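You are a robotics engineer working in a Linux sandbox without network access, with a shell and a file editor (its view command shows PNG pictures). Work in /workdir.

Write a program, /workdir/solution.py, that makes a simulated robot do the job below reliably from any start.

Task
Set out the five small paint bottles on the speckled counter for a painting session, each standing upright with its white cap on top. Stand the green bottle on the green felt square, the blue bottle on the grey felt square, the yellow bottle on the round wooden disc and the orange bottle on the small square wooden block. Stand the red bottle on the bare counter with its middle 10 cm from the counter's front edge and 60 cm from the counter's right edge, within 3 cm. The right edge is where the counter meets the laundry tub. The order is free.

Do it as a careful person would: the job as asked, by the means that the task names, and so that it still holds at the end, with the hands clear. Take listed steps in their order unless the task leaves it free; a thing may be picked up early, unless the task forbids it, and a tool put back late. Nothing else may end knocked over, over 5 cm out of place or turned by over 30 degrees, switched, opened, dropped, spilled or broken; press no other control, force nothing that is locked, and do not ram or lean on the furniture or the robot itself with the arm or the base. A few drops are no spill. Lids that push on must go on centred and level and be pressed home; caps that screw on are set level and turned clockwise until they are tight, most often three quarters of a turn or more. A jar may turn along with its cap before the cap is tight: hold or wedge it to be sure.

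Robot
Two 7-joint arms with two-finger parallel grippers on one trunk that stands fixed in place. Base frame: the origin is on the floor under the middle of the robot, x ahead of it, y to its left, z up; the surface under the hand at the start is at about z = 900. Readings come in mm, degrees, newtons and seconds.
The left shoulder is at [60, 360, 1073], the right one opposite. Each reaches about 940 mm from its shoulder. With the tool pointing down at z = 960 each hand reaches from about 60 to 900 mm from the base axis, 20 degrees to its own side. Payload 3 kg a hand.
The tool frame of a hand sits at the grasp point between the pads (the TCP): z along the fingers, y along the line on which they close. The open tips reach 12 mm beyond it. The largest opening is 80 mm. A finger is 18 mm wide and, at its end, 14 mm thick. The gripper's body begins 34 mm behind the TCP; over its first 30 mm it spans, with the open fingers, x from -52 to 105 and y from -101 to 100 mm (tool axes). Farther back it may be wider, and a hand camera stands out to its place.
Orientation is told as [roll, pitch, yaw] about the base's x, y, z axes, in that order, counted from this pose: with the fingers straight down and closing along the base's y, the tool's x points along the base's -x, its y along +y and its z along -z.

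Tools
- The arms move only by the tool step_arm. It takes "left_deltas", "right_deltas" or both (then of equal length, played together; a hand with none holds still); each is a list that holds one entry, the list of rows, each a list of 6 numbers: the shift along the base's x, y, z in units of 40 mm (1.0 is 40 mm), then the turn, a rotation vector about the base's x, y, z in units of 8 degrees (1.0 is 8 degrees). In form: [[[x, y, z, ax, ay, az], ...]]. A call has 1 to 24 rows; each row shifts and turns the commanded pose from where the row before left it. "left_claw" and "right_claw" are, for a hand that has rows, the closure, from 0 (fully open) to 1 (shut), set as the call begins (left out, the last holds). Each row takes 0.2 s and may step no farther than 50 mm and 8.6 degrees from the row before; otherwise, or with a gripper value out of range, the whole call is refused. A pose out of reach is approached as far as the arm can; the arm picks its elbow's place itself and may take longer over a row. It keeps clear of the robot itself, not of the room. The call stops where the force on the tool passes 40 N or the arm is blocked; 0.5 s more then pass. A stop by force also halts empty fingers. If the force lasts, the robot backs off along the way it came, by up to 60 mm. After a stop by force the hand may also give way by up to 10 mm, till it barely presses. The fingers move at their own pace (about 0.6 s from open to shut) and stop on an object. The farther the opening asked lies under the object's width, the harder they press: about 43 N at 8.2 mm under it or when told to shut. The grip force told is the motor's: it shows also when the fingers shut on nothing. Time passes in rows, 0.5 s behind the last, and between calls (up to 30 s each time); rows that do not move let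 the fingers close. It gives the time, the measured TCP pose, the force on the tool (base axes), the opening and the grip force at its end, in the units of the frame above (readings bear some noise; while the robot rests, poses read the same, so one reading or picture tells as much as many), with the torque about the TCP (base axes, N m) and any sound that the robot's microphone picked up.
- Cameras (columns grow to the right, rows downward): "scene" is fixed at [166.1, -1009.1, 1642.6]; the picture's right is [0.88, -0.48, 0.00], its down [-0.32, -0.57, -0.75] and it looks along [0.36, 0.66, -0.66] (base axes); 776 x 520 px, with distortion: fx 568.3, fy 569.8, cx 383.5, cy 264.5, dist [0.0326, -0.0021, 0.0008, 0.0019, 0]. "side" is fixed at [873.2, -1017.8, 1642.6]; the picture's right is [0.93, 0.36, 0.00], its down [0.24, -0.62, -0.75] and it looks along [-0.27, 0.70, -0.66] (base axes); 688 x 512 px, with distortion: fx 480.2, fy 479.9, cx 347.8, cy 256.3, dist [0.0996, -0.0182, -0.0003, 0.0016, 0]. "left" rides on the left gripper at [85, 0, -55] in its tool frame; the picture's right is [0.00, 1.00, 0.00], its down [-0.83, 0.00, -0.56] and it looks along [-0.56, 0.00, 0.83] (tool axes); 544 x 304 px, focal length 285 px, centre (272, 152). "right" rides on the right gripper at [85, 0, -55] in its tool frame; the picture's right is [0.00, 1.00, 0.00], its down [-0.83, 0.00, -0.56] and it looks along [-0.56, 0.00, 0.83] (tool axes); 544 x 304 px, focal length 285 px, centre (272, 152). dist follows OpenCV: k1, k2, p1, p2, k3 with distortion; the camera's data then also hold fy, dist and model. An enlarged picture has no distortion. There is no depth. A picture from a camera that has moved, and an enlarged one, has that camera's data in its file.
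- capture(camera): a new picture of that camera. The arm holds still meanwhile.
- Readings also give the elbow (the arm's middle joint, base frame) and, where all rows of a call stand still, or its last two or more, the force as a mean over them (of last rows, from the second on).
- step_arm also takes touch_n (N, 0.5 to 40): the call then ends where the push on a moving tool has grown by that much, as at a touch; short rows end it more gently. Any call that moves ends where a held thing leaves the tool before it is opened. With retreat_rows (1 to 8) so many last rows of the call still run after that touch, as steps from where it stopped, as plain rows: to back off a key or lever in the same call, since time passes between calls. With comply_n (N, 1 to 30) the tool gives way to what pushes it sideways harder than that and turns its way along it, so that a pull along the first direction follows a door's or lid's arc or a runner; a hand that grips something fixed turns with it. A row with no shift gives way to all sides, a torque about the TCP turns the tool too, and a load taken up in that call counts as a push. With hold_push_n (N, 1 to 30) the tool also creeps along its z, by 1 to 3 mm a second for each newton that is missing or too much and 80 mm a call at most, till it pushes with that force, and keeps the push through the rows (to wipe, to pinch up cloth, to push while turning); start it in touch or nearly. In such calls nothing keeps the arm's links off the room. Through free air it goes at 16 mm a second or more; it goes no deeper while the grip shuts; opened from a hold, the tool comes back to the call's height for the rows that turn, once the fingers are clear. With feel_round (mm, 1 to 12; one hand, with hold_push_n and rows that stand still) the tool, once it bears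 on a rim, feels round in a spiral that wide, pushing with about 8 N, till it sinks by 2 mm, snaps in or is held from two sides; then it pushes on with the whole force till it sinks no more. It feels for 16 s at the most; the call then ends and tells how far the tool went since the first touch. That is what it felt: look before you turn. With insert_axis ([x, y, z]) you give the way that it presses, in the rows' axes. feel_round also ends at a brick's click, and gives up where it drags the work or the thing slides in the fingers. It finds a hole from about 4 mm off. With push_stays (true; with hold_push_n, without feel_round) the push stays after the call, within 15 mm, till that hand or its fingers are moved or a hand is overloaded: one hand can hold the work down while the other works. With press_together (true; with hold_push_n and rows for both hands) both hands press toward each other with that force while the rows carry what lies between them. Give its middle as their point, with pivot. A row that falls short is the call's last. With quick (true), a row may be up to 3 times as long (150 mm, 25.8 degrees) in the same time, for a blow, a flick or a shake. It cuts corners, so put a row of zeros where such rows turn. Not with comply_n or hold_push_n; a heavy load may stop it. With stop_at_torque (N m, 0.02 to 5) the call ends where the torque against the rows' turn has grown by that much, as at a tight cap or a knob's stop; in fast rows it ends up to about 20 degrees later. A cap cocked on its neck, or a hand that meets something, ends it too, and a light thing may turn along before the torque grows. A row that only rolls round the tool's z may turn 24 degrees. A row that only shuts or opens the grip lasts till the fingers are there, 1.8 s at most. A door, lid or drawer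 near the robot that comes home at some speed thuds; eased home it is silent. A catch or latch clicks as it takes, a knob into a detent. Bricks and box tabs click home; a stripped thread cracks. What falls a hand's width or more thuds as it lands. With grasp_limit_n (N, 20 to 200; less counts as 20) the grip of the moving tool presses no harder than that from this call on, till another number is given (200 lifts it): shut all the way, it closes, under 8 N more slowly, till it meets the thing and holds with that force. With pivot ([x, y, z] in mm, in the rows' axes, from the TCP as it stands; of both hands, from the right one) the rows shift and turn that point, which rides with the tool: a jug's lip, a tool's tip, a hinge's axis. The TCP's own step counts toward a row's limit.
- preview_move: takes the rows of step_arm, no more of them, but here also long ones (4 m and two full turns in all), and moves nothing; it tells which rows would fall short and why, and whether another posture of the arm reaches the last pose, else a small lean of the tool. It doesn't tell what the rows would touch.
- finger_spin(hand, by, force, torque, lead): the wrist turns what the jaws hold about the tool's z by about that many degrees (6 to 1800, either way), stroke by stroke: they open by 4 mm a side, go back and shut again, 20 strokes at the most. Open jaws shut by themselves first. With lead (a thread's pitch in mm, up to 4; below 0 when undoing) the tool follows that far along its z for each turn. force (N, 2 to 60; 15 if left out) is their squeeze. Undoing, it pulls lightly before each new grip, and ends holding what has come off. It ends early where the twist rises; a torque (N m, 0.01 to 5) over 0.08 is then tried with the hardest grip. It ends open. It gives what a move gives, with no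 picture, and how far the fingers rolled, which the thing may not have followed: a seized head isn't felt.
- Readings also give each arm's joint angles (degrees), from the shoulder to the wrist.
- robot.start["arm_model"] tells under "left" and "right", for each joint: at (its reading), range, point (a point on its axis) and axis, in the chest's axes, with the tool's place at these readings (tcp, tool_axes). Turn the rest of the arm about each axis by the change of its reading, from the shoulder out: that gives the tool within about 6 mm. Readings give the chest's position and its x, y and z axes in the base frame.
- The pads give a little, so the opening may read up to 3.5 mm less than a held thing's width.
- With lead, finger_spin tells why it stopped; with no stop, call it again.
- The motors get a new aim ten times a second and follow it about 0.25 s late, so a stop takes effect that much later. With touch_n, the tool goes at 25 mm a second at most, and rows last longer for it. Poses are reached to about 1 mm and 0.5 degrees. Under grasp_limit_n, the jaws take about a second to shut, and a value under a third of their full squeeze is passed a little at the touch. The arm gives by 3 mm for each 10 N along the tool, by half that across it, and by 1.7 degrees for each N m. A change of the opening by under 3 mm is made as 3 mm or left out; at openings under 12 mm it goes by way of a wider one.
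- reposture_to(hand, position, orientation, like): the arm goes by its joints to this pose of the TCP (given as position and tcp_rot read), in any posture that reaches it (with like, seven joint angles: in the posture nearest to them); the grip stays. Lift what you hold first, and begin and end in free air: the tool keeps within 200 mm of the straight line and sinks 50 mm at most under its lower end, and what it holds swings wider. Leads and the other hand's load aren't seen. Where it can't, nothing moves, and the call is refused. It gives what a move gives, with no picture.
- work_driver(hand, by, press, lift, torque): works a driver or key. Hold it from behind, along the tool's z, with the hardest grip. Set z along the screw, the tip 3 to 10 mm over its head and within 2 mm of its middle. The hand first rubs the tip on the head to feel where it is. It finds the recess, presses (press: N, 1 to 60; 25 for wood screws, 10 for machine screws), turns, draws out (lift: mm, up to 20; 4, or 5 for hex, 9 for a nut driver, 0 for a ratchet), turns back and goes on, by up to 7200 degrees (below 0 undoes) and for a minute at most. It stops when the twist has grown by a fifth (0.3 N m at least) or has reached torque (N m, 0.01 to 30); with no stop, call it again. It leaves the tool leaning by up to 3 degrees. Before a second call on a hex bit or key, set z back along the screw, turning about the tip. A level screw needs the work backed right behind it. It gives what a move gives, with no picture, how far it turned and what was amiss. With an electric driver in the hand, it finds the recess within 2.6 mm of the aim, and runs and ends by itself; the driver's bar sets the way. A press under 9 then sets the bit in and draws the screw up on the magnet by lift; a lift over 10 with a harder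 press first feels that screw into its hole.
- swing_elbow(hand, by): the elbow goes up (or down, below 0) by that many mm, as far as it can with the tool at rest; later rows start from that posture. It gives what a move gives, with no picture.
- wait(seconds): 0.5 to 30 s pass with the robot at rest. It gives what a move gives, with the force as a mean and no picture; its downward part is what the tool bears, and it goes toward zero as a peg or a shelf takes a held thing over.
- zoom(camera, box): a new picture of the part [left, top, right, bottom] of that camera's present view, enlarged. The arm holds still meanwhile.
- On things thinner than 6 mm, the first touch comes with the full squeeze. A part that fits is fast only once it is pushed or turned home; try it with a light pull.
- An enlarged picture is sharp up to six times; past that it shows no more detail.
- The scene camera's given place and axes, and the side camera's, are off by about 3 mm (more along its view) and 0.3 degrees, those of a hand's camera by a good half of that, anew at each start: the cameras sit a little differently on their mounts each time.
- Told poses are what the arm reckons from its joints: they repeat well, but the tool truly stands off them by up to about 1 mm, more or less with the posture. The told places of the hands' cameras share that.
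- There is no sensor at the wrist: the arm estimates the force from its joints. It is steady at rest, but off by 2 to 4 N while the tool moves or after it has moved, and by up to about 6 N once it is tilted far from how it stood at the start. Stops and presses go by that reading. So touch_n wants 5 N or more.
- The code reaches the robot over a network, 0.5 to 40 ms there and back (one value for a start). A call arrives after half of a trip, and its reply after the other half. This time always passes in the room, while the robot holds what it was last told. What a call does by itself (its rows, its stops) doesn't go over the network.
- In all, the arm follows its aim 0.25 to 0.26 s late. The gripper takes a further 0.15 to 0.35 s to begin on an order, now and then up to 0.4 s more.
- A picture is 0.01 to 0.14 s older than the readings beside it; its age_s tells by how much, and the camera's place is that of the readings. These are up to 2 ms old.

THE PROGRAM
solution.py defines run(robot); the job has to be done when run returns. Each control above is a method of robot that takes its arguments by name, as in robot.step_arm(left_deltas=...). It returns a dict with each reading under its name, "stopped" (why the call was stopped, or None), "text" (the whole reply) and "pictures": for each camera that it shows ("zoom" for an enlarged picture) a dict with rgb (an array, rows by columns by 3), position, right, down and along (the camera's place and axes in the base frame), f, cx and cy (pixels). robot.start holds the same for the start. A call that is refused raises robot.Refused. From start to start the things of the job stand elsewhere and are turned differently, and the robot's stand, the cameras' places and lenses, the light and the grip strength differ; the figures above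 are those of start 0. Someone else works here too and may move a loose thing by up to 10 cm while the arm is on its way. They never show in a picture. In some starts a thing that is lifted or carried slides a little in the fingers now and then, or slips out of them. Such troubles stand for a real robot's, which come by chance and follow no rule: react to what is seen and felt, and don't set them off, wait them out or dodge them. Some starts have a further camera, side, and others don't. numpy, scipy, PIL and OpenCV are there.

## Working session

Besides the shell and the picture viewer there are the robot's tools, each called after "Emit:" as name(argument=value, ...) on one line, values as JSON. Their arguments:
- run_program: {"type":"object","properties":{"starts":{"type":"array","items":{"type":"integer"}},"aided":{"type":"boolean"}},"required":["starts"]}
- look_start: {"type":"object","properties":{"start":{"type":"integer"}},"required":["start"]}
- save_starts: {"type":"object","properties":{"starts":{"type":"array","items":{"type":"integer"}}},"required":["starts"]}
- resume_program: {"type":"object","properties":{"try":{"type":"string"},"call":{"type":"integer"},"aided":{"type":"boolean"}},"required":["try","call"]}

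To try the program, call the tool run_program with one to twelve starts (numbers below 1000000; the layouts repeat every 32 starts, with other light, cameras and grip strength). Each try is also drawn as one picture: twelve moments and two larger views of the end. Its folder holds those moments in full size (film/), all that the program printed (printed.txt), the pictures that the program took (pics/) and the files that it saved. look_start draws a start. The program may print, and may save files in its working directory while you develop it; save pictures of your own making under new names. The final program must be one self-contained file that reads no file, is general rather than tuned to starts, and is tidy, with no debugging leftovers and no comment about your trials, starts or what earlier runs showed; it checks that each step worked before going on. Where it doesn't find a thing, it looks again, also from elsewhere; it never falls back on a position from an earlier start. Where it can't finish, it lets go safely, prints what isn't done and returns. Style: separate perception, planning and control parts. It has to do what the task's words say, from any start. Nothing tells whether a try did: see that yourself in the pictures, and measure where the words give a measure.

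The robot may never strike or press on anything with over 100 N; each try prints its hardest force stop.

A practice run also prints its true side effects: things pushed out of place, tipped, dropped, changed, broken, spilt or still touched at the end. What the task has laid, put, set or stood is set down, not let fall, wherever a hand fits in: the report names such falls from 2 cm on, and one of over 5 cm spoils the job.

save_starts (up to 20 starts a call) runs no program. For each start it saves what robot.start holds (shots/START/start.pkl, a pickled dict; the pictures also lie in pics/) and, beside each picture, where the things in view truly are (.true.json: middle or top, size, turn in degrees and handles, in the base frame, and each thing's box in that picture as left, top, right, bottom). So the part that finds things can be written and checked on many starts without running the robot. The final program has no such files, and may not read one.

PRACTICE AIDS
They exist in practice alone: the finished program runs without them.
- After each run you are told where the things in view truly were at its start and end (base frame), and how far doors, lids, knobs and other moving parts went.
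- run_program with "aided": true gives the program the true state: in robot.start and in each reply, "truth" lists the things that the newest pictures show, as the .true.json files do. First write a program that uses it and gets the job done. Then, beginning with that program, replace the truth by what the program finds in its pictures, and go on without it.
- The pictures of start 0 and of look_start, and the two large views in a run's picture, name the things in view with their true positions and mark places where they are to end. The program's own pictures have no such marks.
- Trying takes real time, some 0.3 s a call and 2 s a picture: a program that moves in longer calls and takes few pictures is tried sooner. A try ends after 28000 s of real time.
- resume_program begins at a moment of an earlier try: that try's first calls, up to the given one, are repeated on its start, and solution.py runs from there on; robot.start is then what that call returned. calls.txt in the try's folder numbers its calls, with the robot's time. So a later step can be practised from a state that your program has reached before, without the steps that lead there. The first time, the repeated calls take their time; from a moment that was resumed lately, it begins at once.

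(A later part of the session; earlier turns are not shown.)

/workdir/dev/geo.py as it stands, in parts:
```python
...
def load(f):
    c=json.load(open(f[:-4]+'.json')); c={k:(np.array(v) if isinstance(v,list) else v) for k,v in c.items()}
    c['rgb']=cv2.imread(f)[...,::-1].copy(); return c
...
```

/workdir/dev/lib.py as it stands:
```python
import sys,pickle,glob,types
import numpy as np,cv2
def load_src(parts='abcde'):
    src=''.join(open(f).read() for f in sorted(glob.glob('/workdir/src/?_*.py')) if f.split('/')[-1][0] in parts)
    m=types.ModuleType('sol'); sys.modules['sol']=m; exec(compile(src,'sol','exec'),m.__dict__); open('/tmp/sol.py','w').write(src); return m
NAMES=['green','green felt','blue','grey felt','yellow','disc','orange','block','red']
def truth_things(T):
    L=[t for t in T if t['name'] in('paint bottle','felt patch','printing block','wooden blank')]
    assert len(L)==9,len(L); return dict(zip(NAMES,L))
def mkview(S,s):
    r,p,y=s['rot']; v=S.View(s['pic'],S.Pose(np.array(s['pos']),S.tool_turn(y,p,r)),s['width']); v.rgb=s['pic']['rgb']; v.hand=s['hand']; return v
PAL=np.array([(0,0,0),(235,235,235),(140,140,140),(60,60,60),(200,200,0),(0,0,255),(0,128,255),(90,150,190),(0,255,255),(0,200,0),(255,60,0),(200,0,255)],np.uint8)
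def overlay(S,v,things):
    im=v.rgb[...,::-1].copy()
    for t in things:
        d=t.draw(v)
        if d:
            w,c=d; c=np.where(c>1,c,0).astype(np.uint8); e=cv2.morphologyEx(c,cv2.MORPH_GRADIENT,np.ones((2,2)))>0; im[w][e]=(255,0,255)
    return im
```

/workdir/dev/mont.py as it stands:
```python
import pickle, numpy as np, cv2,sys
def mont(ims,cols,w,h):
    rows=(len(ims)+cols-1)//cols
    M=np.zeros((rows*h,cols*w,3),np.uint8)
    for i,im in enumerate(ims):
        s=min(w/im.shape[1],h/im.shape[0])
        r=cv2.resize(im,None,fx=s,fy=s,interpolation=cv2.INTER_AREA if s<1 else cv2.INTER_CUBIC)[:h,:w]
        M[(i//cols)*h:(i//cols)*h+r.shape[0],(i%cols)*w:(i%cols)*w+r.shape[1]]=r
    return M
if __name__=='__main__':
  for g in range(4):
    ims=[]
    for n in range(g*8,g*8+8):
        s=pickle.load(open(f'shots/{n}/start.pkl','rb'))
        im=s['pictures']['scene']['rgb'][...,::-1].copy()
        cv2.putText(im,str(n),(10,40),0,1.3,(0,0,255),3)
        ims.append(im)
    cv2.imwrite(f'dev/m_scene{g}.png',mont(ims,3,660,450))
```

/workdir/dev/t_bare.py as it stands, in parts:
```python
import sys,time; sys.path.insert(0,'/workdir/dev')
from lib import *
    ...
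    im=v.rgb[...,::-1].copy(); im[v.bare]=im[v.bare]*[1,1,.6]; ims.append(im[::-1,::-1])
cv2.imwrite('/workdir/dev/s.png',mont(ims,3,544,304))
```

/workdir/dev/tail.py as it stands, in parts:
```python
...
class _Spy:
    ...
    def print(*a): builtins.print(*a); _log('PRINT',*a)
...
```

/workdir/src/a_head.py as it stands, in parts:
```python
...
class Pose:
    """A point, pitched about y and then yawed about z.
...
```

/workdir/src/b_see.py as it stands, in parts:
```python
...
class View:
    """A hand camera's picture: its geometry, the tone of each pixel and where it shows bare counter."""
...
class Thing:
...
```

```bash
        for v in np.arange(middle + SURVEY_STEP, middle + 1600, SURVEY_STEP):
            if not add_view(views, self.look_from_above(counter, v)):
                break
            things = find_things(views, counter, [name for name in MODELS if name not in things], things)
            if len(things) == len(MODELS) and all(counter.coords(t.middle)[1] < v - 90 for t in things.values()):
                break

        counter = find_front_edge(views) or counter
        corner = find_corner(views, counter)
        counter = corner or counter
        things = find_things(views, counter, MODELS, things)
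        self.scene = Scene(counter, Clutter(views, counter, things.values()), things, corner is not None)
        covered = [counter.coords(view.origin)[1] for view in views]
        self.span = (min(covered), max(covered))
        self.doubted = set(MODELS) - set(things)

    def find_counter(self, views):
        for x in (520, 680, 380):
            for hand, arm in self.arms.items():
                for y in (200, 280):
                    arm.follow(travel(hand, arm.pose, Pose(np.array([x, y * SIDES[hand], COUNTER_Z + 320]), 0, 15)))
                    add_view(views, arm.look())
            counter = find_front_edge(views)
            if counter:
                return counter
        raise Interrupted("the counter's front edge was not found")

    # ---- keeping track

    def check(self, views, focus=(), held=None):
        """Hold the beliefs against fresh views: refit the things in focus and note those that are not there."""
        things = self.scene.things
        for name in sorted(things, key=lambda name: name not in focus):
            if held and name == held.name:
                continue
            others = [held if held and thing.name == held.name else thing for thing in self.scene.others(name)]
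            evidence = Evidence(views, others)
            if name in focus:
                fitted = evidence.refine(things[name])
                if evidence.confirms(fitted) and flat_distance(fitted.middle, things[name].middle) < 15:
                    things[name] = fitted
                else:
                    self.doubted.add(name)
            elif name not in self.cleared and evidence.match(things[name])[0] < 0.5:
                fitted = evidence.refine(things[name], steps=(3, 1.5))
                if evidence.match(fitted)[0] < 0.5 or flat_distance(fitted.middle, things[name].middle) > 10:
                    self.doubted.add(name)

    def insist(self, views, focus=(), held=None):
        self.check(views, focus, held)
        if self.doubted:
            raise Interrupted("not where expected: " + ", ".join(sorted(self.doubted)))

    def find_again(self):
        """Look for the doubted things round where they were, and then all along the counter."""
        scene = self.scene
        before = dict(scene.things)
        lately = [scene.counter.coords(before[name].middle)[1] for name in self.doubted if name in before]
        near = {round(v / 45) * 45 + offset for v in lately for offset in (-90, 0, 90)}
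        views, missing = [], set(self.doubted)
        for stops in (near, np.arange(self.span[0] + SURVEY_STEP / 2, self.span[1], SURVEY_STEP)):
            if missing and len(stops):
                views += filter(None, (self.look_from_above(scene.counter, v) for v in sorted(stops)))
                self.check(views)
                missing |= self.doubted
                known = {name: thing for name, thing in scene.things.items() if name not in missing}
                scene.things = find_things(views, scene.counter, [name for name in MODELS if name in missing], known, True)
                missing -= set(scene.things)
                self.doubted = set()
        self.cleared |= {name for name, thing in scene.things.items()
                         if name in before and thing is not before[name] and flat_distance(thing.middle, before[name].middle) < 6}

    def inspect(self):
        """Look over all the job's things and measure them afresh."""
        scene = self.scene
        vs = [scene.counter.coords(thing.middle)[1] for thing in scene.things.values()]
        stops = np.linspace(min(vs), max(vs), int((max(vs) - min(vs)) / 150) + 2) if vs else []
        self.cleared = set()
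        self.check(list(filter(None, (self.look_from_above(scene.counter, v) for v in stops))), list(scene.things))

    # ---- one transfer

    def choose(self, names):
        """The easiest next transfer that an arm can really make, or None."""
        planners = [Planner(self.scene, name, self.barred) for name in names]
        direct = [((cost + 4 * rank, transfer) for cost, transfer in options)
                  for rank, options in enumerate(planner.to_goal() for planner in planners)]
        sources = [heapq.merge(*direct, key=lambda entry: entry[0])]
        for planner in sorted(planners, key=lambda planner: self.attempts[planner.name]):
            sources.append(planner.to_spare_spot())
            if not planner.bottle.upright:
                sources.append(planner.to_spare_spot(keep_lying=True))
        return next(filter(None, map(self.first_in_reach, sources)), None)

    def first_in_reach(self, options):
        beyond = set()
        for _, transfer in options:
            pick, place = ((transfer.hand, *pose.point.round(), pose.yaw, pose.pitch) for pose in (transfer.pick, transfer.place))
            if len(beyond) > 20:
                break
            if pick not in beyond and place not in beyond:
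                arm = self.use(transfer.hand)
                way_in = transfer.reach_in(arm.pose)
                if arm.reaches(way_in + transfer.reach_out()):
                    return transfer
                beyond.add(place if arm.reaches(way_in) else pick)
        return None

    def pick_up(self, arm, transfer):
        """Close in on the bottle, looking twice on the way, and grip it."""
        name, pick = transfer.name, transfer.pick
        planned = self.scene.things[name]
        if abs(arm.opening - OPENING) > 4:
            arm.set_fingers(OPENING)
        arm.follow(travel(arm.hand, arm.pose, backed(pick))[:-1])
        self.insist([arm.look()])
        arm.follow([backed(pick)], 25)
        self.insist([arm.look()], [name])
        bottle = self.scene.things[name]
        turn = 0 if bottle.upright else wrapped(bottle.pose.yaw - planned.pose.yaw)
        pick = Pose(transfer.grip.point_on(bottle), pick.yaw + turn, pick.pitch)
        if np.linalg.norm(pick.point - transfer.pick.point) > 9 or abs(turn) > 10:
            raise Interrupted("the bottle is not quite where it was")
        arm.follow([backed(pick)], 10)
        for _ in range(2):
            if not arm.feel_towards(pick, 5, 8):
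                break
        if np.linalg.norm(arm.pose.point - pick.point) > 6:
            self.barred.append(pick)
            self.doubted.add(name)
            raise Interrupted("something is in the hand's way")
        arm.set_fingers(0)
        if not 27 < arm.opening < 36:
            self.doubted.add(name)
            raise Interrupted("the fingers did not close on the bottle's body")

    def carry_over(self, arm, transfer):
        """Lift the bottle and bring it above its place, watching the way; returns the pose that puts it down."""
        name, place = transfer.name, transfer.place
        goal = self.scene.goal(name)
        support = [PLACES[name]] if PLACES[name] and goal is not None and flat_distance(goal, place.point) < 1 else []
        arm.follow([arm.pose.at_height(transfer.carry[0].point[2])], 12)
        legs = [transfer.carry[first:first + 9] for first in range(1, len(transfer.carry), 9)]
        for leg in legs:
            arm.follow(leg, 20)
            view = arm.look()
            held = Evidence([view], self.scene.others(name)).refine(transfer.grip.bottle(name, arm.pose), [Evidence.Z])
            try:
                self.insist([view], support if leg is legs[-1] else [], held)
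            except Interrupted:
                self.barred += [place] * bool(self.doubted & set(support))
                raise
        return place.moved_to(self.scene.goal(name) + transfer.grip.along * UP) if support else place

    def put_down(self, arm, place, floor, sag):
        """Lower the bottle until it bears on something; tells whether that was at most sag above the place."""
        arm.follow([place.at_height(max(arm.pose.point[2], place.point[2])), place.at_height(place.point[2] + 40)], 10)
        for _ in range(2):
            arm.feel_towards(place.at_height(floor - 6), 2, 6)
            if not arm.holding:
                raise Interrupted("the bottle slipped out")
            if arm.pose.point[2] < place.point[2] + sag:
                return True
        return False

    def let_go(self, arm):
        arm.set_fingers(OPENING)
        arm.follow([backed(arm.pose)], 12)

    def move_bottle(self, transfer):
        name, grip, arm = transfer.name, transfer.grip, self.use(transfer.hand)
        self.pick_up(arm, transfer)
        origin, width = arm.pose, arm.opening
        try:
            place = self.carry_over(arm, transfer)
            floor = place.point[2] - (level_under(place.point, self.scene.others(name)) - COUNTER_Z)
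            if not self.put_down(arm, place, floor, 13 if arm.opening > width - 1 else 36):
                self.barred.append(place)
                raise Interrupted("something is in the hand's way")
        except Interrupted:
            self.abandon(arm, transfer, origin)
            raise
        self.scene.things[name] = standing_or_lying(grip.bottle(name, place))
        self.dropped.discard(name)
        self.cleared = set()
        self.let_go(arm)
        self.check([arm.look()], [name])

    def abandon(self, arm, transfer, origin):
        """After a mishap on the way: put the bottle back if it is still in the hand, else note where it fell."""
        name = transfer.name
        self.doubted.add(name)
        arm.pause(1.0)
        if arm.holding:
            reached = int(np.argmin([flat_distance(pose.point, arm.pose.point) for pose in transfer.carry]))
            try:
                arm.follow([arm.pose.at_height(transfer.carry[0].point[2])] + transfer.carry[reached::-1], 15)
                self.put_down(arm, origin, origin.point[2], 36)
                return
            except Interrupted:
                arm.pause(1.0)
        if not arm.holding:
            self.dropped.add(name)
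        self.scene.things[name] = Thing(name, Pose(np.r_[arm.pose.point[:2], COUNTER_Z]))

    def withdraw(self):
        """Bring both hands up empty; what one still holds is first lowered until it stands."""
        for hand, arm in self.arms.items():
            if arm.holding:
                arm.feel_towards(arm.pose.at_height(COUNTER_Z + 20), 2, 6)
                self.let_go(arm)
            if overhead(hand, arm.pose).point[2] > arm.pose.point[2] + 5:
                arm.follow([backed(arm.pose), overhead(hand, backed(arm.pose))], 20)

    # ---- the whole job

    def unfinished(self):
        return [name for name in PLACES if not self.scene or name in self.dropped or not self.scene.in_place(name)]

    def work(self):
        inspected = False
        for _ in range(ATTEMPTS * len(PLACES)):
            try:
                if not self.scene:
                    self.survey()
                if self.doubted:
                    self.find_again()
                transfer = self.choose([name for name in self.unfinished() if self.attempts[name] < ATTEMPTS
                                        and name in self.scene.things and self.scene.goal(name) is not None])
                if transfer:
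                    inspected = False
                    self.attempts[transfer.name] += 1
                    self.move_bottle(transfer)
                elif inspected:
                    return
                else:
                    self.inspect()
                    self.doubted |= set(MODELS) - set(self.scene.things)
                    inspected = True
            except Interrupted as trouble:
                print("Interrupted:", trouble)
                self.withdraw()


def add_view(views, view):
    """Add a view, if there is one, and compare it with its neighbours from the same camera."""
    if view:
        for other in views:
            if other.hand == view.hand and 50 < flat_distance(other.origin, view.origin) < 2.2 * SURVEY_STEP:
                view.mark_bare(other)
                other.mark_bare(view)
        views.append(view)
    return view is not None


def standing_or_lying(bottle):
    pose = bottle.pose
    if bottle.upright:
        return Thing(bottle.name, Pose(pose.point))
    return Thing(bottle.name, Pose(np.r_[pose.point[:2], COUNTER_Z + BOTTLE_RADIUS], pose.yaw + 180 * (pose.pitch < 0), 90))


def find_things(views, counter, names, known, fallen_too=False):
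    """The known things, with those of the named ones that the views show put in anew."""
    things = dict(known)
    for name in names:
        things.pop(name, None)
        pitches = (0, 90, 65, 30) if fallen_too and name in PLACES else (0,)
        found = Evidence(views, list(things.values())).search(name, lambda point: 0 < counter.coords(point)[0] < 420, pitches)
        if found:
            things[name] = found
    return things


def run(robot):
    job = Job(robot)
    try:
        job.work()
    except Interrupted as trouble:
        print("Stopped:", trouble)
    for name in job.unfinished():
        print(f"Not done: the {name} bottle is not known to stand on its place.")
    if not job.unfinished():
        print("All five bottles stand on their places.")
E
cat > dev/tail.py <<'E'


# ======== development harness (never part of the final file) ========
import time as _t, pickle as _p, traceback as _tb
_LOG=None
def _log(*a):
    _LOG.write(' '.join(str(x) for x in a)+'\n'); _LOG.flush()
def _fp(p): return '[%.0f %.0f %.0f y%.0f p%.0f]'%(*p.point,p.yaw,p.pitch)
_shots=[]; _J=[]
class _Spy:
    def __init__(s,r): s.r=r; s.start=r.start; s.Refused=r.Refused; s.n=0; s.clock=0
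    def __getattr__(s,k):
        f=getattr(s.r,k)
        def g(**kw):
            s.n+=1
            r=f(**kw); s.clock=r.get('clock',s.clock)
            if k=='step_arm':
                h='left' if 'left_deltas' in kw else 'right'
                _log('   #%d t%.0f'%(s.n,s.clock),h,len(kw[h+'_deltas'][0]),'rows',{a:b for a,b in kw.items() if 'deltas' not in a} or '','->',r[h+'_position'],r[h+'_tcp_rot'],'w',r[h+'_width'],'F',r[h+'_wrist_force'],r['stopped'] or '',[l for l in r['text'].split('\n') if 'heard' in l or 'short' in l] or '')
            elif k=='preview_move' and 'fall short' in r['text']: _log('   #%d pv'%s.n,list(kw)[0],r['text'][:220].replace('\n',' | '))
            elif k=='capture':
                h=kw['camera']; a=_J[0].arms[h]; p=a.pose
                _shots.append(dict(n=s.n,hand=h,pic=r['pictures'][h],pose=(p.point,p.yaw,p.pitch),width=a.opening,truth=r.get('truth'),
                   things={k:(t.pose.point,t.pose.yaw,t.pose.pitch) for k,t in _J[0].scene.things.items()} if _J[0].scene else None))
                _log('   #%d shot %d'%(s.n,len(_shots)-1),h)
            return r
        return g
def _wrap(cls,name,before=None,after=None):
    f=getattr(cls,name)
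    def g(self,*a,**k):
        if before: before(self,*a,**k)
        t=_t.process_time(); r=f(self,*a,**k)
        if after: after(self,r,_t.process_time()-t)
        return r
    setattr(cls,name,g)
def _things(j): return ' '.join('%s(%.0f,%.0f,z%.0f,y%.0f,p%.0f)'%(k,*j.scene.counter.coords(t.middle),t.pose.point[2],t.pose.yaw,t.pose.pitch) for k,t in j.scene.things.items())
def _after_survey(j,r,t):
    _log('SURVEY cpu %.0f'%t,j.scene.counter,j.scene.corner_found,j.span,_things(j))
    cv2.imwrite('heights.png',cv2.applyColorMap(np.uint8(j.scene.clutter.heights[30:130,30:330][::-1,::-1]/200*255),cv2.COLORMAP_TURBO))
    _p.dump(dict(origin=j.scene.counter.origin,heading=j.scene.counter.heading,heights=j.scene.clutter.heights,things={k:(t.pose.point,t.pose.yaw,t.pose.pitch) for k,t in j.scene.things.items()}),open('scene.pkl','wb'))
_wrap(Job,'survey',after=_after_survey)
_wrap(Job,'find_again',before=lambda j:_log('FIND_AGAIN',j.doubted),after=lambda j,r,t:_log('FOUND cpu %.0f'%t,_things(j)))
_wrap(Job,'inspect',after=lambda j,r,t:_log('INSPECTED',j.doubted,_things(j)))
_wrap(Job,'choose',after=lambda j,r,t:_log('CHOSE cpu %.1f'%t,r and (r.name,r.hand,r.grip,_fp(r.pick),_fp(r.place),'z%.0f'%r.carry[0].point[2],j.scene.hand_room([r.pick,r.place],r.name).round())))
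_run=run
def run(robot):
    global _LOG,print
    _LOG=open('log.txt','w'); import builtins
    def print(*a): builtins.print(*a); _log('PRINT',*a)
    _init=Job.__init__
    def init(s,r): _init(s,r); _J[:]=[s]; _prepare(s,r)
    Job.__init__=init
    t0=_t.process_time(); spy=_Spy(robot)
    try: _run(spy)
    except Exception: print(_tb.format_exc())
    finally:
        Job.__init__=_init
        print('calls',spy.n,'shots',len(_shots),'clock',spy.clock,'cpu %.0f'%(_t.process_time()-t0))
        for s in _shots: s['pic']=dict(s['pic'],rgb=cv2.imencode('.png',s['pic']['rgb'])[1])
        _p.dump(_shots,open('shots.pkl','wb')); _shots.clear()
def _prepare(job,robot): pass
E
cat > dev/build.sh <<'E'
#!/bin/bash
cd /workdir; cat src/?_*.py > solution.py
for f in "$@"; do cat dev/$f.py >> solution.py; done
python -c "import ast;ast.parse(open('/workdir/solution.py').read())" && wc -l solution.py
E
chmod +x dev/build.sh; dev/build.sh tail; python - <<'E'
import pickle
s=pickle.load(open('/workdir/shots/0/start.pkl','rb'))
for h in ('left','right'): print([j['range'] for j in s['arm_model'][h]['joints']] if 'joints' in s['arm_model'][h] else s['arm_model'][h])
E
df -h /workdir | tail -1
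```

```text
1366 solution.py
{'at': [10.57, -7.12, 7.01, 114.53, 0.89, 72.65, 17.15], 'range': [[-164.0, 164.0], [-99.0, 99.0], [-164.0, 164.0], [6.0, 174.0], [-164.0, 164.0], [-33.0, 179.0], [-209.0, 119.0]], 'point': [[60.0, 360.0, 0.0], [60.0, 360.0, 0.0], [21.5, 367.2, 313.6], [99.5, 342.4, 323.7], [472.6, 225.2, 287.2], [472.6, 225.2, 287.2], [556.4, 199.2, 180.0]], 'axis': [[0.0, 0.0, -1.0], [0.1834, 0.983, 0.0], [0.1219, -0.0227, -0.9923], [0.301, 0.9535, 0.0151], [-0.911, 0.2829, 0.3001], [0.2966, 0.955, 0.0004], [0.0017, -0.0009, 1.0]], 'slides': [False, False, False, False, False, False, False], 'tcp': [556.3, 199.3, 80.0], 'tool_axes': [[-1.0, 0.0019, 0.0017], [0.0019, 1.0, 0.0009], [-0.0017, 0.0009, -1.0]]}
{'at': [9.09, 3.22, 4.65, 95.39, -0.41, 81.48, 13.84], 'range': [[-164.0, 164.0], [-99.0, 99.0], [-164.0, 164.0], [6.0, 174.0], [-164.0, 164.0], [-33.0, 179.0], [-209.0, 119.0]], 'point': [[60.0, -360.0, 0.0], [60.0, -360.0, 0.0], [77.5, -357.2, 315.5], [157.5, -337.6, 310.9], [538.4, -244.7, 335.0], [538.4, -244.7, 335.0], [623.8, -224.0, 227.9]], 'axis': [[0.0, 0.0, 1.0], [-0.158, 0.9874, 0.0], [0.0554, 0.0089, 0.9984], [-0.2374, 0.9714, 0.0045], [0.9603, 0.2354, -0.1495], [-0.2384, 0.9712, -0.0025], [-0.0007, -0.0028, -1.0]], 'slides': [False, False, False, False, False, False, False], 'tcp': [623.7, -224.3, 127.9], 'tool_axes': [[-1.0, 0.0008, 0.0007], [0.0008, 1.0, -0.0028], [-0.0007, -0.0028, -1.0]]}
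/dev/vda        252G  2.2G   80G   3% /
```

Emit:
run_program(starts=[0,4], aided=true)

```text
start 0: the program ran to its end; ended at 422 s after 326 calls; force stops 0; side effects: none; picture: runs/008_start0/film.png
truly, at the start (base frame, mm): paint bottle middle [560.0, 156.0, 949.0], turned 81.0 degrees; felt patch middle [702.0, 265.0, 903.0], turned 2.0 degrees; paint bottle middle [720.0, 180.0, 949.0], turned 0.0 degrees; felt patch middle [586.0, 248.0, 903.0], turned -74.0 degrees; paint bottle middle [580.0, -250.0, 949.0], turned 0.0 degrees; wooden blank middle [631.0, -333.0, 904.0], turned 46.0 degrees; paint bottle middle [653.0, -243.0, 949.0], turned 62.0 degrees; printing block middle [630.0, 79.0, 912.0], turned -173.0 degrees; paint bottle middle [611.0, 14.0, 949.0], turned 166.0 degrees; dye counter top top [650.0, -160.0, 900.0], turned -90.0 degrees; hot plate dial middle [707.0, -370.0, 939.0], turned to 0.0 degrees (shut 0.0, open 160.0); magnifier light middle [612.0, 406.0, 969.0], turned -90.0 degrees; dye pot middle [860.0, -320.0, 1035.0], turned -90.0 degrees; magnifier light switch middle [612.0, 412.0, 920.0], turned to -10.0 degrees (shut -10.0, open 10.0); batik wax pot dial middle [802.0, 240.0, 932.0], turned to 0.0 degrees (shut 0.0, open 140.0); spare battery middle [730.0, 390.0, 925.0], turned 0.0 degrees
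truly, at the end (base frame, mm): paint bottle middle [704.0, 265.0, 955.0], turned 81.0 degrees; felt patch middle [702.0, 265.0, 903.0], turned 2.0 degrees; paint bottle middle [586.0, 249.0, 955.0], turned 0.0 degrees; felt patch middle [586.0, 248.0, 903.0], turned -74.0 degrees; paint bottle middle [631.0, -333.0, 957.0], turned 20.0 degrees; wooden blank middle [631.0, -333.0, 904.0], turned 46.0 degrees; paint bottle middle [629.0, 79.0, 973.0], turned 92.0 degrees; printing block middle [630.0, 79.0, 912.0], turned -173.0 degrees; paint bottle middle [627.0, -181.0, 949.0], turned 165.0 degrees; dye counter top top [650.0, -160.0, 900.0], turned -90.0 degrees; magnifier light middle [612.0, 406.0, 969.0], turned -90.0 degrees; magnifier light switch middle [612.0, 412.0, 920.0], turned to -10.0 degrees (shut -10.0, open 10.0); spare battery middle [730.0, 390.0, 925.0], turned 0.0 degrees; flat battery middle [730.0, 430.0, 925.0], turned 0.0 degrees; batik wax pot dial middle [802.0, 240.0, 932.0], turned to 0.0 degrees (shut 0.0, open 140.0); brass cleaner jug middle [670.0, 610.0, 972.0], turned -90.0 degrees
truly, parts that move: hot plate dial turns from 0 (shut) to 160 (open) degrees: 0 at the start, 0 to 0 on the way, 0 at the end; magnifier light switch turns from -10 (shut) to 10 (open) degrees: -10 at the start, -10 to -10 on the way, -10 at the end; batik wax pot dial turns from 0 (shut) to 140 (open) degrees: 0 at the start, 0 to 0 on the way, 0 at the end; ultrasonic cleaner start key slides from 0 (shut) to 3 (open) mm: -0 at the start, -0 to -0 on the way, -0 at the end; ultrasonic cleaner lid turns from 0 (shut) to 95 (open) degrees: -0 at the start, -0 to -0 on the way, -0 at the end; wool wash bottle pump slides from 0 (shut) to 16 (open) mm: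 -0 at the start, -0 to -0 on the way, -0 at the end; kettle switch turns from 0 (shut) to 14 (open) degrees: 0 at the start, 0 to 0 on the way, 0 at the end; dye tools drawer slides from 0 (shut) to 328 (open) mm: 0 at the start, 0 to 0 on the way, 0 at the end
Interrupted: not where expected: green
Interrupted: not where expected: green
Interrupted: not where expected: green
Interrupted: not where expected: green
Interrupted: not where expected: green
Not done: the blue bottle is not known to stand on its place.
calls 326 shots 95 clock 421.9 cpu 103

start 4: the program ran to its end; ended at 394 s after 333 calls; force stops 0; side effects: none; picture: runs/008_start4/film.png
truly, at the start (base frame, mm): paint bottle middle [509.0, -249.0, 949.0], turned -82.0 degrees; felt patch middle [648.0, -279.0, 903.0], turned 87.0 degrees; paint bottle middle [580.0, -345.0, 949.0], turned 49.0 degrees; felt patch middle [442.0, -327.0, 903.0], turned 170.0 degrees; paint bottle middle [229.0, -542.0, 949.0], turned 174.0 degrees; wooden blank middle [170.0, -665.0, 904.0], turned -45.0 degrees; paint bottle middle [269.0, -608.0, 949.0], turned -45.0 degrees; printing block middle [356.0, -552.0, 912.0], turned -71.0 degrees; paint bottle middle [389.0, -431.0, 949.0], turned -45.0 degrees; dye counter top top [311.0, -537.0, 900.0], turned -135.0 degrees; magnifier light middle [684.0, -111.0, 969.0], turned -135.0 degrees; magnifier light switch middle [688.0, -106.0, 920.0], turned to -10.0 degrees (shut -10.0, open 10.0); ultrasonic cleaner start key middle [505.0, -561.0, 942.0], slid to -0.0 (shut 0.0, open 3.0); ultrasonic cleaner lid middle [601.0, -586.0, 999.0], turned to -0.0 degrees (shut 0.0, open 95.0); spare battery middle [757.0, -205.0, 925.0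], turned -45.0 degrees; ultrasonic cleaner middle [592.0, -578.0, 948.0], turned -135.0 degrees
truly, at the end (base frame, mm): paint bottle middle [648.0, -279.0, 955.0], turned -72.0 degrees; felt patch middle [648.0, -279.0, 903.0], turned 87.0 degrees; paint bottle middle [444.0, -326.0, 955.0], turned 47.0 degrees; felt patch middle [442.0, -327.0, 903.0], turned 170.0 degrees; paint bottle middle [171.0, -666.0, 957.0], turned 24.0 degrees; wooden blank middle [170.0, -665.0, 904.0], turned -45.0 degrees; paint bottle middle [357.0, -554.0, 973.0], turned -42.0 degrees; printing block middle [356.0, -552.0, 912.0], turned -71.0 degrees; paint bottle middle [279.0, -532.0, 949.0], turned -55.0 degrees; dye counter top top [311.0, -537.0, 900.0], turned -135.0 degrees; magnifier light middle [684.0, -111.0, 969.0], turned -135.0 degrees; magnifier light switch middle [688.0, -106.0, 920.0], turned to -10.0 degrees (shut -10.0, open 10.0); brass cleaner jug middle [870.0, -7.0, 972.0], turned -135.0 degrees; flat battery middle [785.0, -177.0, 925.0], turned -45.0 degrees; spare battery middle [757.0, -205.0, 925.0], turned -45.0 degrees; ultrasonic cleaner start key middle [505.0, -561.0, 942.0], slid to -0.0 (shut 0.0, open 3.0)
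truly, parts that move: magnifier light switch turns from -10 (shut) to 10 (open) degrees: -10 at the start, -10 to -10 on the way, -10 at the end; ultrasonic cleaner start key slides from 0 (shut) to 3 (open) mm: -0 at the start, -0 to -0 on the way, -0 at the end; ultrasonic cleaner lid turns from 0 (shut) to 95 (open) degrees: -0 at the start, -0 to -0 on the way, -0 at the end; batik wax pot dial turns from 0 (shut) to 140 (open) degrees: 0 at the start, 0 to 0 on the way, 0 at the end; label printer print key slides from 0 (shut) to 3 (open) mm: -0 at the start, -0 to -0 on the way, -0 at the end; hot plate dial turns from 0 (shut) to 160 (open) degrees: 0 at the start, 0 to 0 on the way, 0 at the end; wool wash bottle pump slides from 0 (shut) to 16 (open) mm: -0 at the start, -0 to -0 on the way, -0 at the end; kettle switch turns from 0 (shut) to 14 (open) degrees: 0 at the start, 0 to 0 on the way, 0 at the end
Interrupted: stopped in row 5 (right hand): the held thing left the tool; the commanded pose is now the measured one
Interrupted: stopped in row 4 (right hand): the held thing left the tool; the commanded pose is now the measured one
All five bottles stand on their places.
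calls 333 shots 94 clock 393.5 cpu 66
```

```bash
cd /workdir; grep -v "^   #" runs/008_start0/log.txt | cut -c1-330; echo; grep -v "^   #" runs/008_start4/log.txt | cut -c1-330; grep -n "left the tool" -B6 -A3 runs/008_start4/log.txt | cut -c1-220
```

```text
SURVEY cpu 23 Counter(origin=array([ 524.04346913, -782.23222202]), heading=np.float64(-0.1999999999999984)) True (np.float64(91.33151386095987), np.float64(1190.4328462658923)) green felt(171,1048,z900,y93,p0) grey felt(56,1030,z900,y15,p0) disc(106,448,z900,y0,p0) block(101,861,z900,y6,p0) yellow(54,531,z900,y0,p0) green(30,93
CHOSE cpu 1.2 ('green', 'left', Grip(along=73, pitch=0), '[558 156 973 y-20 p0]', '[699 265 979 y-20 p0]', 'z1024', array([96., 25.]))
FIND_AGAIN {'green'}
FOUND cpu 3 green felt(171,1049,z900,y92,p0) grey felt(56,1030,z900,y15,p0) disc(106,448,z900,y0,p0) block(101,861,z900,y6,p0) yellow(54,531,z900,y0,p0) blue(190,961,z900,y0,p0) red(83,795,z900,y0,p0) orange(126,538,z900,y0,p0) green(170,1037,z922,y254,p90)
CHOSE cpu 1.2 ('yellow', 'right', Grip(along=73, pitch=0), '[580 -251 973 y20 p0]', '[632 -335 981 y40 p0]', 'z1026', array([28., 26.]))
CHOSE cpu 1.2 ('blue', 'left', Grip(along=73, pitch=0), '[718 178 973 y30 p0]', '[583 248 979 y30 p0]', 'z1024', array([29., 27.]))
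PRINT Interrupted: not where expected: green
FIND_AGAIN {'green'}
FOUND cpu 3 green felt(171,1049,z900,y92,p0) grey felt(56,1030,z900,y15,p0) disc(106,450,z900,y0,p0) block(101,861,z900,y6,p0) yellow(106,450,z908,y0,p0) blue(190,961,z900,y0,p0) red(83,795,z900,y0,p0) orange(126,538,z900,y0,p0) green(175,1047,z906,y0,p0)
CHOSE cpu 1.0 ('blue', 'left', Grip(along=73, pitch=0), '[718 178 973 y-40 p0]', '[583 248 979 y-60 p0]', 'z1024', array([22., 26.]))
PRINT Interrupted: not where expected: green
FIND_AGAIN {'green'}
FOUND cpu 3 green felt(171,1049,z900,y92,p0) grey felt(56,1030,z900,y15,p0) disc(106,450,z900,y0,p0) block(101,861,z900,y6,p0) yellow(106,450,z908,y0,p0) blue(189,966,z900,y0,p0) red(83,795,z900,y0,p0) orange(126,538,z900,y0,p0) green(167,1035,z922,y248,p90)
CHOSE cpu 1.2 ('blue', 'left', Grip(along=73, pitch=0), '[716 183 973 y30 p0]', '[583 248 979 y30 p0]', 'z1024', array([31., 27.]))
PRINT Interrupted: not where expected: green
FIND_AGAIN {'green'}
FOUND cpu 3 green felt(171,1049,z900,y92,p0) grey felt(56,1030,z900,y15,p0) disc(106,450,z900,y0,p0) block(101,861,z900,y6,p0) yellow(106,450,z908,y0,p0) blue(189,966,z900,y0,p0) red(83,795,z900,y0,p0) orange(126,538,z900,y0,p0) green(169,1037,z922,y251,p90)
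CHOSE cpu 1.1 ('blue', 'left', Grip(along=73, pitch=0), '[716 183 973 y30 p0]', '[583 248 979 y30 p0]', 'z1024', array([31., 27.]))
FIND_AGAIN {'blue'}
FOUND cpu 36 green felt(171,1049,z900,y92,p0) disc(106,450,z900,y0,p0) block(101,861,z900,y6,p0) red(83,795,z900,y0,p0) orange(126,538,z900,y0,p0) green(169,1037,z922,y251,p90) yellow(105,449,z913,y89,p1) blue(54,1033,z902,y303,p4)
CHOSE cpu 0.9 ('red', 'right', Grip(along=73, pitch=0), '[610 13 973 y70 p0]', '[626 -183 973 y70 p0]', 'z1018', array([78., 19.]))
PRINT Interrupted: not where expected: green
FIND_AGAIN {'green'}
FOUND cpu 2 green felt(171,1049,z900,y92,p0) disc(106,450,z900,y0,p0) block(101,861,z900,y6,p0) red(83,795,z900,y0,p0) orange(126,538,z900,y0,p0) yellow(105,449,z913,y89,p1) blue(54,1033,z902,y303,p4) green(173,1037,z922,y272,p90)
CHOSE cpu 0.8 ('red', 'right', Grip(along=73, pitch=0), '[610 13 973 y70 p0]', '[626 -183 973 y70 p0]', 'z1018', array([78., 19.]))
CHOSE cpu 0.3 ('orange', 'right', Grip(along=73, pitch=0), '[652 -244 973 y-50 p0]', '[628 78 997 y-20 p0]', 'z1042', array([  8., 112.]))
CHOSE cpu 0.2 ('green', 'left', Grip(along=68, pitch=-50), '[701 235 922 y-88 p40]', '[687 134 968 y-80 p-50]', 'z1013', array([ 0., 26.]))
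PRINT Interrupted: not where expected: green
FIND_AGAIN {'green'}
FOUND cpu 3 green felt(171,1049,z900,y92,p0) disc(106,450,z900,y0,p0) block(104,861,z900,y7,p0) red(101,602,z900,y0,p0) orange(102,861,z924,y0,p0) yellow(105,449,z913,y89,p1) blue(54,1033,z902,y303,p4) green(175,1047,z906,y0,p0)
CHOSE cpu 0.0 None
INSPECTED {'blue'} green felt(170,1047,z900,y94,p0) disc(106,447,z900,y0,p0) block(101,862,z900,y7,p0) red(100,601,z900,y0,p0) orange(100,861,z924,y0,p0) yellow(106,447,z913,y89,p1) blue(54,1033,z902,y303,p4) green(175,1047,z906,y0,p0)
FIND_AGAIN {'grey felt', 'blue'}
FOUND cpu 14 green felt(170,1047,z900,y94,p0) disc(106,447,z900,y0,p0) block(101,862,z900,y7,p0) red(100,601,z900,y0,p0) orange(100,861,z924,y0,p0) yellow(106,447,z913,y89,p1) green(175,1047,z906,y0,p0) blue(54,1033,z902,y-53,p5)
CHOSE cpu 0.0 None
PRINT Not done: the blue bottle is not known to stand on its place.
PRINT calls 326 shots 95 clock 421.9 cpu 103

SURVEY cpu 22 Counter(origin=array([-215.28248558, -884.96015511]), heading=np.float64(-45.0)) True (np.float64(109.98525599352455), np.float64(1295.7326173652461)) green felt(184,1040,z900,y86,p0) grey felt(72,860,z900,y-10,p0) disc(118,429,z900,y0,p0) block(170,639,z900,y106,p0) yellow(72,557,z900,y0,p0) green(63,962,z900,y0,p
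CHOSE cpu 0.9 ('blue', 'right', Grip(along=73, pitch=0), '[580 -346 973 y-0 p0]', '[444 -328 979 y0 p0]', 'z1024', array([31., 47.]))
PRINT Interrupted: stopped in row 5 (right hand): the held thing left the tool; the commanded pose is now the measured one
FIND_AGAIN {'blue'}
FOUND cpu 2 green felt(184,1040,z900,y86,p0) grey felt(72,860,z900,y-10,p0) disc(118,429,z900,y0,p0) block(170,639,z900,y106,p0) yellow(72,557,z900,y0,p0) green(63,962,z900,y0,p0) red(107,748,z900,y0,p0) orange(147,538,z900,y0,p0) blue(180,944,z900,y0,p0)
CHOSE cpu 0.9 ('blue', 'right', Grip(along=73, pitch=0), '[580 -344 973 y0 p0]', '[444 -328 979 y0 p0]', 'z1024', array([32., 47.]))
FIND_AGAIN {'blue'}
FOUND cpu 14 green felt(184,1040,z900,y86,p0) disc(118,429,z900,y0,p0) block(170,639,z900,y106,p0) yellow(72,557,z900,y0,p0) green(63,962,z900,y0,p0) red(107,748,z900,y0,p0) orange(147,538,z900,y0,p0) blue(70,864,z905,y276,p5)
CHOSE cpu 0.8 ('green', 'right', Grip(along=73, pitch=0), '[510 -249 973 y20 p0]', '[650 -280 979 y30 p0]', 'z1024', array([38., 24.]))
CHOSE cpu 0.6 ('orange', 'right', Grip(along=73, pitch=0), '[270 -608 973 y-50 p0]', '[357 -553 997 y-50 p0]', 'z1042', array([19., 25.]))
PRINT Interrupted: stopped in row 4 (right hand): the held thing left the tool; the commanded pose is now the measured one
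FIND_AGAIN {'orange'}
FOUND cpu 2 green felt(183,1040,z900,y87,p0) disc(118,429,z900,y0,p0) block(170,639,z900,y106,p0) yellow(72,557,z900,y0,p0) green(182,1041,z906,y0,p0) red(107,748,z900,y0,p0) blue(70,864,z905,y276,p5) orange(134,566,z900,y0,p0)
CHOSE cpu 0.6 ('orange', 'right', Grip(along=73, pitch=0), '[280 -580 973 y-50 p0]', '[357 -553 997 y-50 p0]', 'z1042', array([24., 25.]))
CHOSE cpu 0.5 ('red', 'right', Grip(along=73, pitch=0), '[390 -432 973 y10 p0]', '[280 -531 973 y-0 p0]', 'z1018', array([24., 20.]))
FIND_AGAIN {'yellow'}
FOUND cpu 13 green felt(183,1040,z900,y87,p0) disc(118,429,z900,y0,p0) block(171,638,z900,y111,p0) green(182,1041,z906,y0,p0) red(100,600,z900,y0,p0) blue(70,864,z905,y276,p5) orange(172,639,z924,y0,p0) yellow(72,557,z900,y0,p0)
CHOSE cpu 0.1 ('yellow', 'right', Grip(along=73, pitch=-15), '[230 -542 973 y50 p-15]', '[171 -665 981 y-100 p-15]', 'z1026', array([23., 26.]))
CHOSE cpu 0.0 None
INSPECTED {'yellow'} green felt(184,1040,z900,y87,p0) disc(118,427,z900,y0,p0) block(171,638,z900,y106,p0) green(184,1041,z906,y0,p0) red(101,599,z900,y0,p0) blue(70,863,z905,y276,p5) orange(172,638,z924,y0,p0) yellow(119,427,z908,y0,p0)
FIND_AGAIN {'yellow', 'grey felt'}
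FOUND cpu 4 green felt(184,1040,z900,y87,p0) disc(118,427,z900,y0,p0) block(171,638,z900,y106,p0) green(184,1041,z906,y0,p0) red(101,599,z900,y0,p0) blue(70,863,z905,y276,p5) orange(172,638,z924,y0,p0) yellow(120,428,z908,y0,p0) grey felt(72,859,z900,y-10,p0)
CHOSE cpu 0.0 None
PRINT All five bottles stand on their places.
PRINT calls 333 shots 94 clock 393.5 cpu 66
36-   #47 shot 15 right
37-   #48 t62 right 4 rows  -> [580.1, -345.3, 1033.1] [0.1, 0.1, -0.2] w 59.8 F [0.5, 0.4, -0.8]  
38-   #49 shot 16 right
39-   #50 t63 right 1 rows  -> [580.0, -345.4, 1033.1] [-0.3, -0.2, 0.3] w 59.8 F [0.5, 1.0, -1.0]  
40-   #51 t66 right 13 rows {'touch_n': 8} -> [579.3, -345.2, 973.4] [0.1, 0.1, -0.2] w 59.8 F [-0.7, -0.9, -0.9]  
41-   #52 t68 right 1 rows {'right_claw': 1.0} -> [579.4, -345.2, 973.4] [0.1, 0.1, -0.2] w 30.4 F [-0.5, -0.9, -1.0]  
42:   #54 t70 right 5 rows  -> [579.4, -345.1, 1023.6] [0.1, 0.1, -0.2] w 0.0 F [0.9, 1.0, -1.1] stopped in row 5 (right hand): the held thing left the tool; the commanded pose is now the measured one 
43:PRINT Interrupted: stopped in row 5 (right hand): the held thing left the tool; the commanded pose is now the measured one
44-   #56 t74 right 6 rows  -> [579.4, -345.2, 1127.0] [0.1, 0.1, -0.2] w 0.0 F [0.3, 0.1, 0.0]  
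45-FIND_AGAIN {'blue'}
46-   #58 t75 right 1 rows {'right_claw': 0.25} -> [579.4, -345.1, 1127.1] [0.1, 0.1, -0.2] w 59.8 F [0.0, 0.1, -0.1]  
--
121-   #151 t194 right 4 rows  -> [270.5, -607.6, 1033.5] [-0.2, 0.2, -49.8] w 59.5 F [-0.4, -0.7, -0.4]  
122-   #152 shot 43 right
123-   #153 t195 right 1 rows  -> [270.3, -609.4, 1031.9] [-0.1, -0.3, -50.4] w 59.5 F [-0.1, 0.4, 0.2]  
124-   #154 t198 right 12 rows {'touch_n': 8} -> [268.6, -609.6, 973.5] [-0.1, -0.2, -49.8] w 59.5 F [-0.9, 0.0, 0.0]  
125-   #155 t200 right 1 rows {'right_claw': 1.0} -> [268.7, -608.9, 973.8] [-0.2, 0.1, -49.9] w 30.4 F [-0.4, 0.4, -0.7]  
126-   #157 t203 right 6 rows  -> [268.6, -609.1, 1042.3] [0.3, 0.2, -49.9] w 30.4 F [0.3, -0.1, -1.5]  
127:   #158 t204 right 8 rows  -> [299.5, -561.2, 1041.8] [-0.3, 0.1, -49.9] w 0.0 F [0.7, 0.0, -1.0] stopped in row 4 (right hand): the held thing left the tool; the commanded pose is now the measured one 
128:PRINT Interrupted: stopped in row 4 (right hand): the held thing left the tool; the commanded pose is now the measured one
129-   #160 t207 right 5 rows  -> [299.5, -561.7, 1127.2] [-0.2, 0.1, -49.9] w 0.0 F [0.4, 0.5, -0.7]  
130-FIND_AGAIN {'orange'}
131-   #162 t208 right 1 rows {'right_claw': 0.25} -> [299.5, -561.7, 1127.1] [-0.2, 0.1, -49.9] w 60.5 F [0.4, 0.5, -0.5]  
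```

```bash
cd /workdir; cat >> dev/lib.py <<'E'
def load_shots(run):
    sh=pickle.load(open(f'/workdir/runs/{run}/shots.pkl','rb'))
    for s in sh: s['pic']['rgb']=cv2.imdecode(s['pic']['rgb'],1)
    return sh
def view_of(S,s):
    v=S.View(s['pic'],s['hand'],S.Pose(*s['pose']),s['width']); v.rgb=s['pic']['rgb']; return v
def believed(S,s): return {k:S.Thing(k,S.Pose(*p)) for k,p in (s['things'] or {}).items()}
E
cat > dev/shots.py <<'E'
import sys; sys.path.insert(0,'/workdir/dev')
from lib import *
from mont import mont
S=load_src('abc')
sh=load_shots(sys.argv[1]); ims=[]
PAL=np.array([(235,235,235),(150,150,150),(60,60,60),(200,200,0),(0,0,255),(0,128,255),(90,150,190),(0,255,255),(0,200,0),(255,60,0),(200,0,255),(150,110,100)],np.uint8)
for i in map(int,sys.argv[2:]):
    v=view_of(S,sh[i]); a=overlay(S,v,believed(S,sh[i]).values())[::-1,::-1].copy(); cv2.putText(a,str(i),(5,298),0,.6,(0,0,255),2)
    ims+=[v.rgb[::-1,::-1,::-1],a,(PAL[v.tones]*v.open[...,None])[::-1,::-1]]
cv2.imwrite('/workdir/dev/s.png',mont(ims,3,544,304))
E
grep -n "FIND_AGAIN {'green'}\|FIND_AGAIN {'blue'}" -B2 -A8 runs/008_start0/log.txt | grep "shot\|FIND" | head -24; python - <<'E'
import pickle
s=pickle.load(open('/workdir/runs/008_start0/shots.pkl','rb'))
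print(s[20]['truth'][:3])
E
```

```text
50-   #63 shot 18 left
51:FIND_AGAIN {'green'}
53-   #66 shot 19 left
55-   #69 shot 20 left
57-   #72 shot 21 left
80-   #97 shot 26 left
82:FIND_AGAIN {'green'}
84-   #100 shot 27 left
86-   #103 shot 28 left
88-   #106 shot 29 left
97:FIND_AGAIN {'green'}
99-   #115 shot 32 left
101-   #118 shot 33 left
103-   #121 shot 34 left
107-   #124 shot 35 left
109:FIND_AGAIN {'green'}
111-   #127 shot 36 left
113-   #130 shot 37 left
115-   #133 shot 38 left
132-   #151 shot 42 left
133:FIND_AGAIN {'blue'}
135-   #154 shot 43 left
137-   #157 shot 44 left
139-   #160 shot 45 left
[{'name': 'paint bottle', 'centre': [704.0, 265.0, 955.0], 'size': [33.0, 33.0, 98.0], 'yaw': 81.0, 'tilt': 0, 'foot_top_z': [906.0, 1004.0]}, {'name': 'felt patch', 'centre': [702.0, 265.0, 903.0], 'size': [80.0, 80.0, 6.0], 'yaw': 2.0, 'tilt': 0, 'foot_top_z': [900.0, 906.0]}, {'name': 'paint bottle', 'centre': [720.0, 180.0, 949.0], 'size': [33.0, 33.0, 98.0], 'yaw': 0.0, 'tilt': 0, 'foot_top_z': [900.0, 998.0]}]
```

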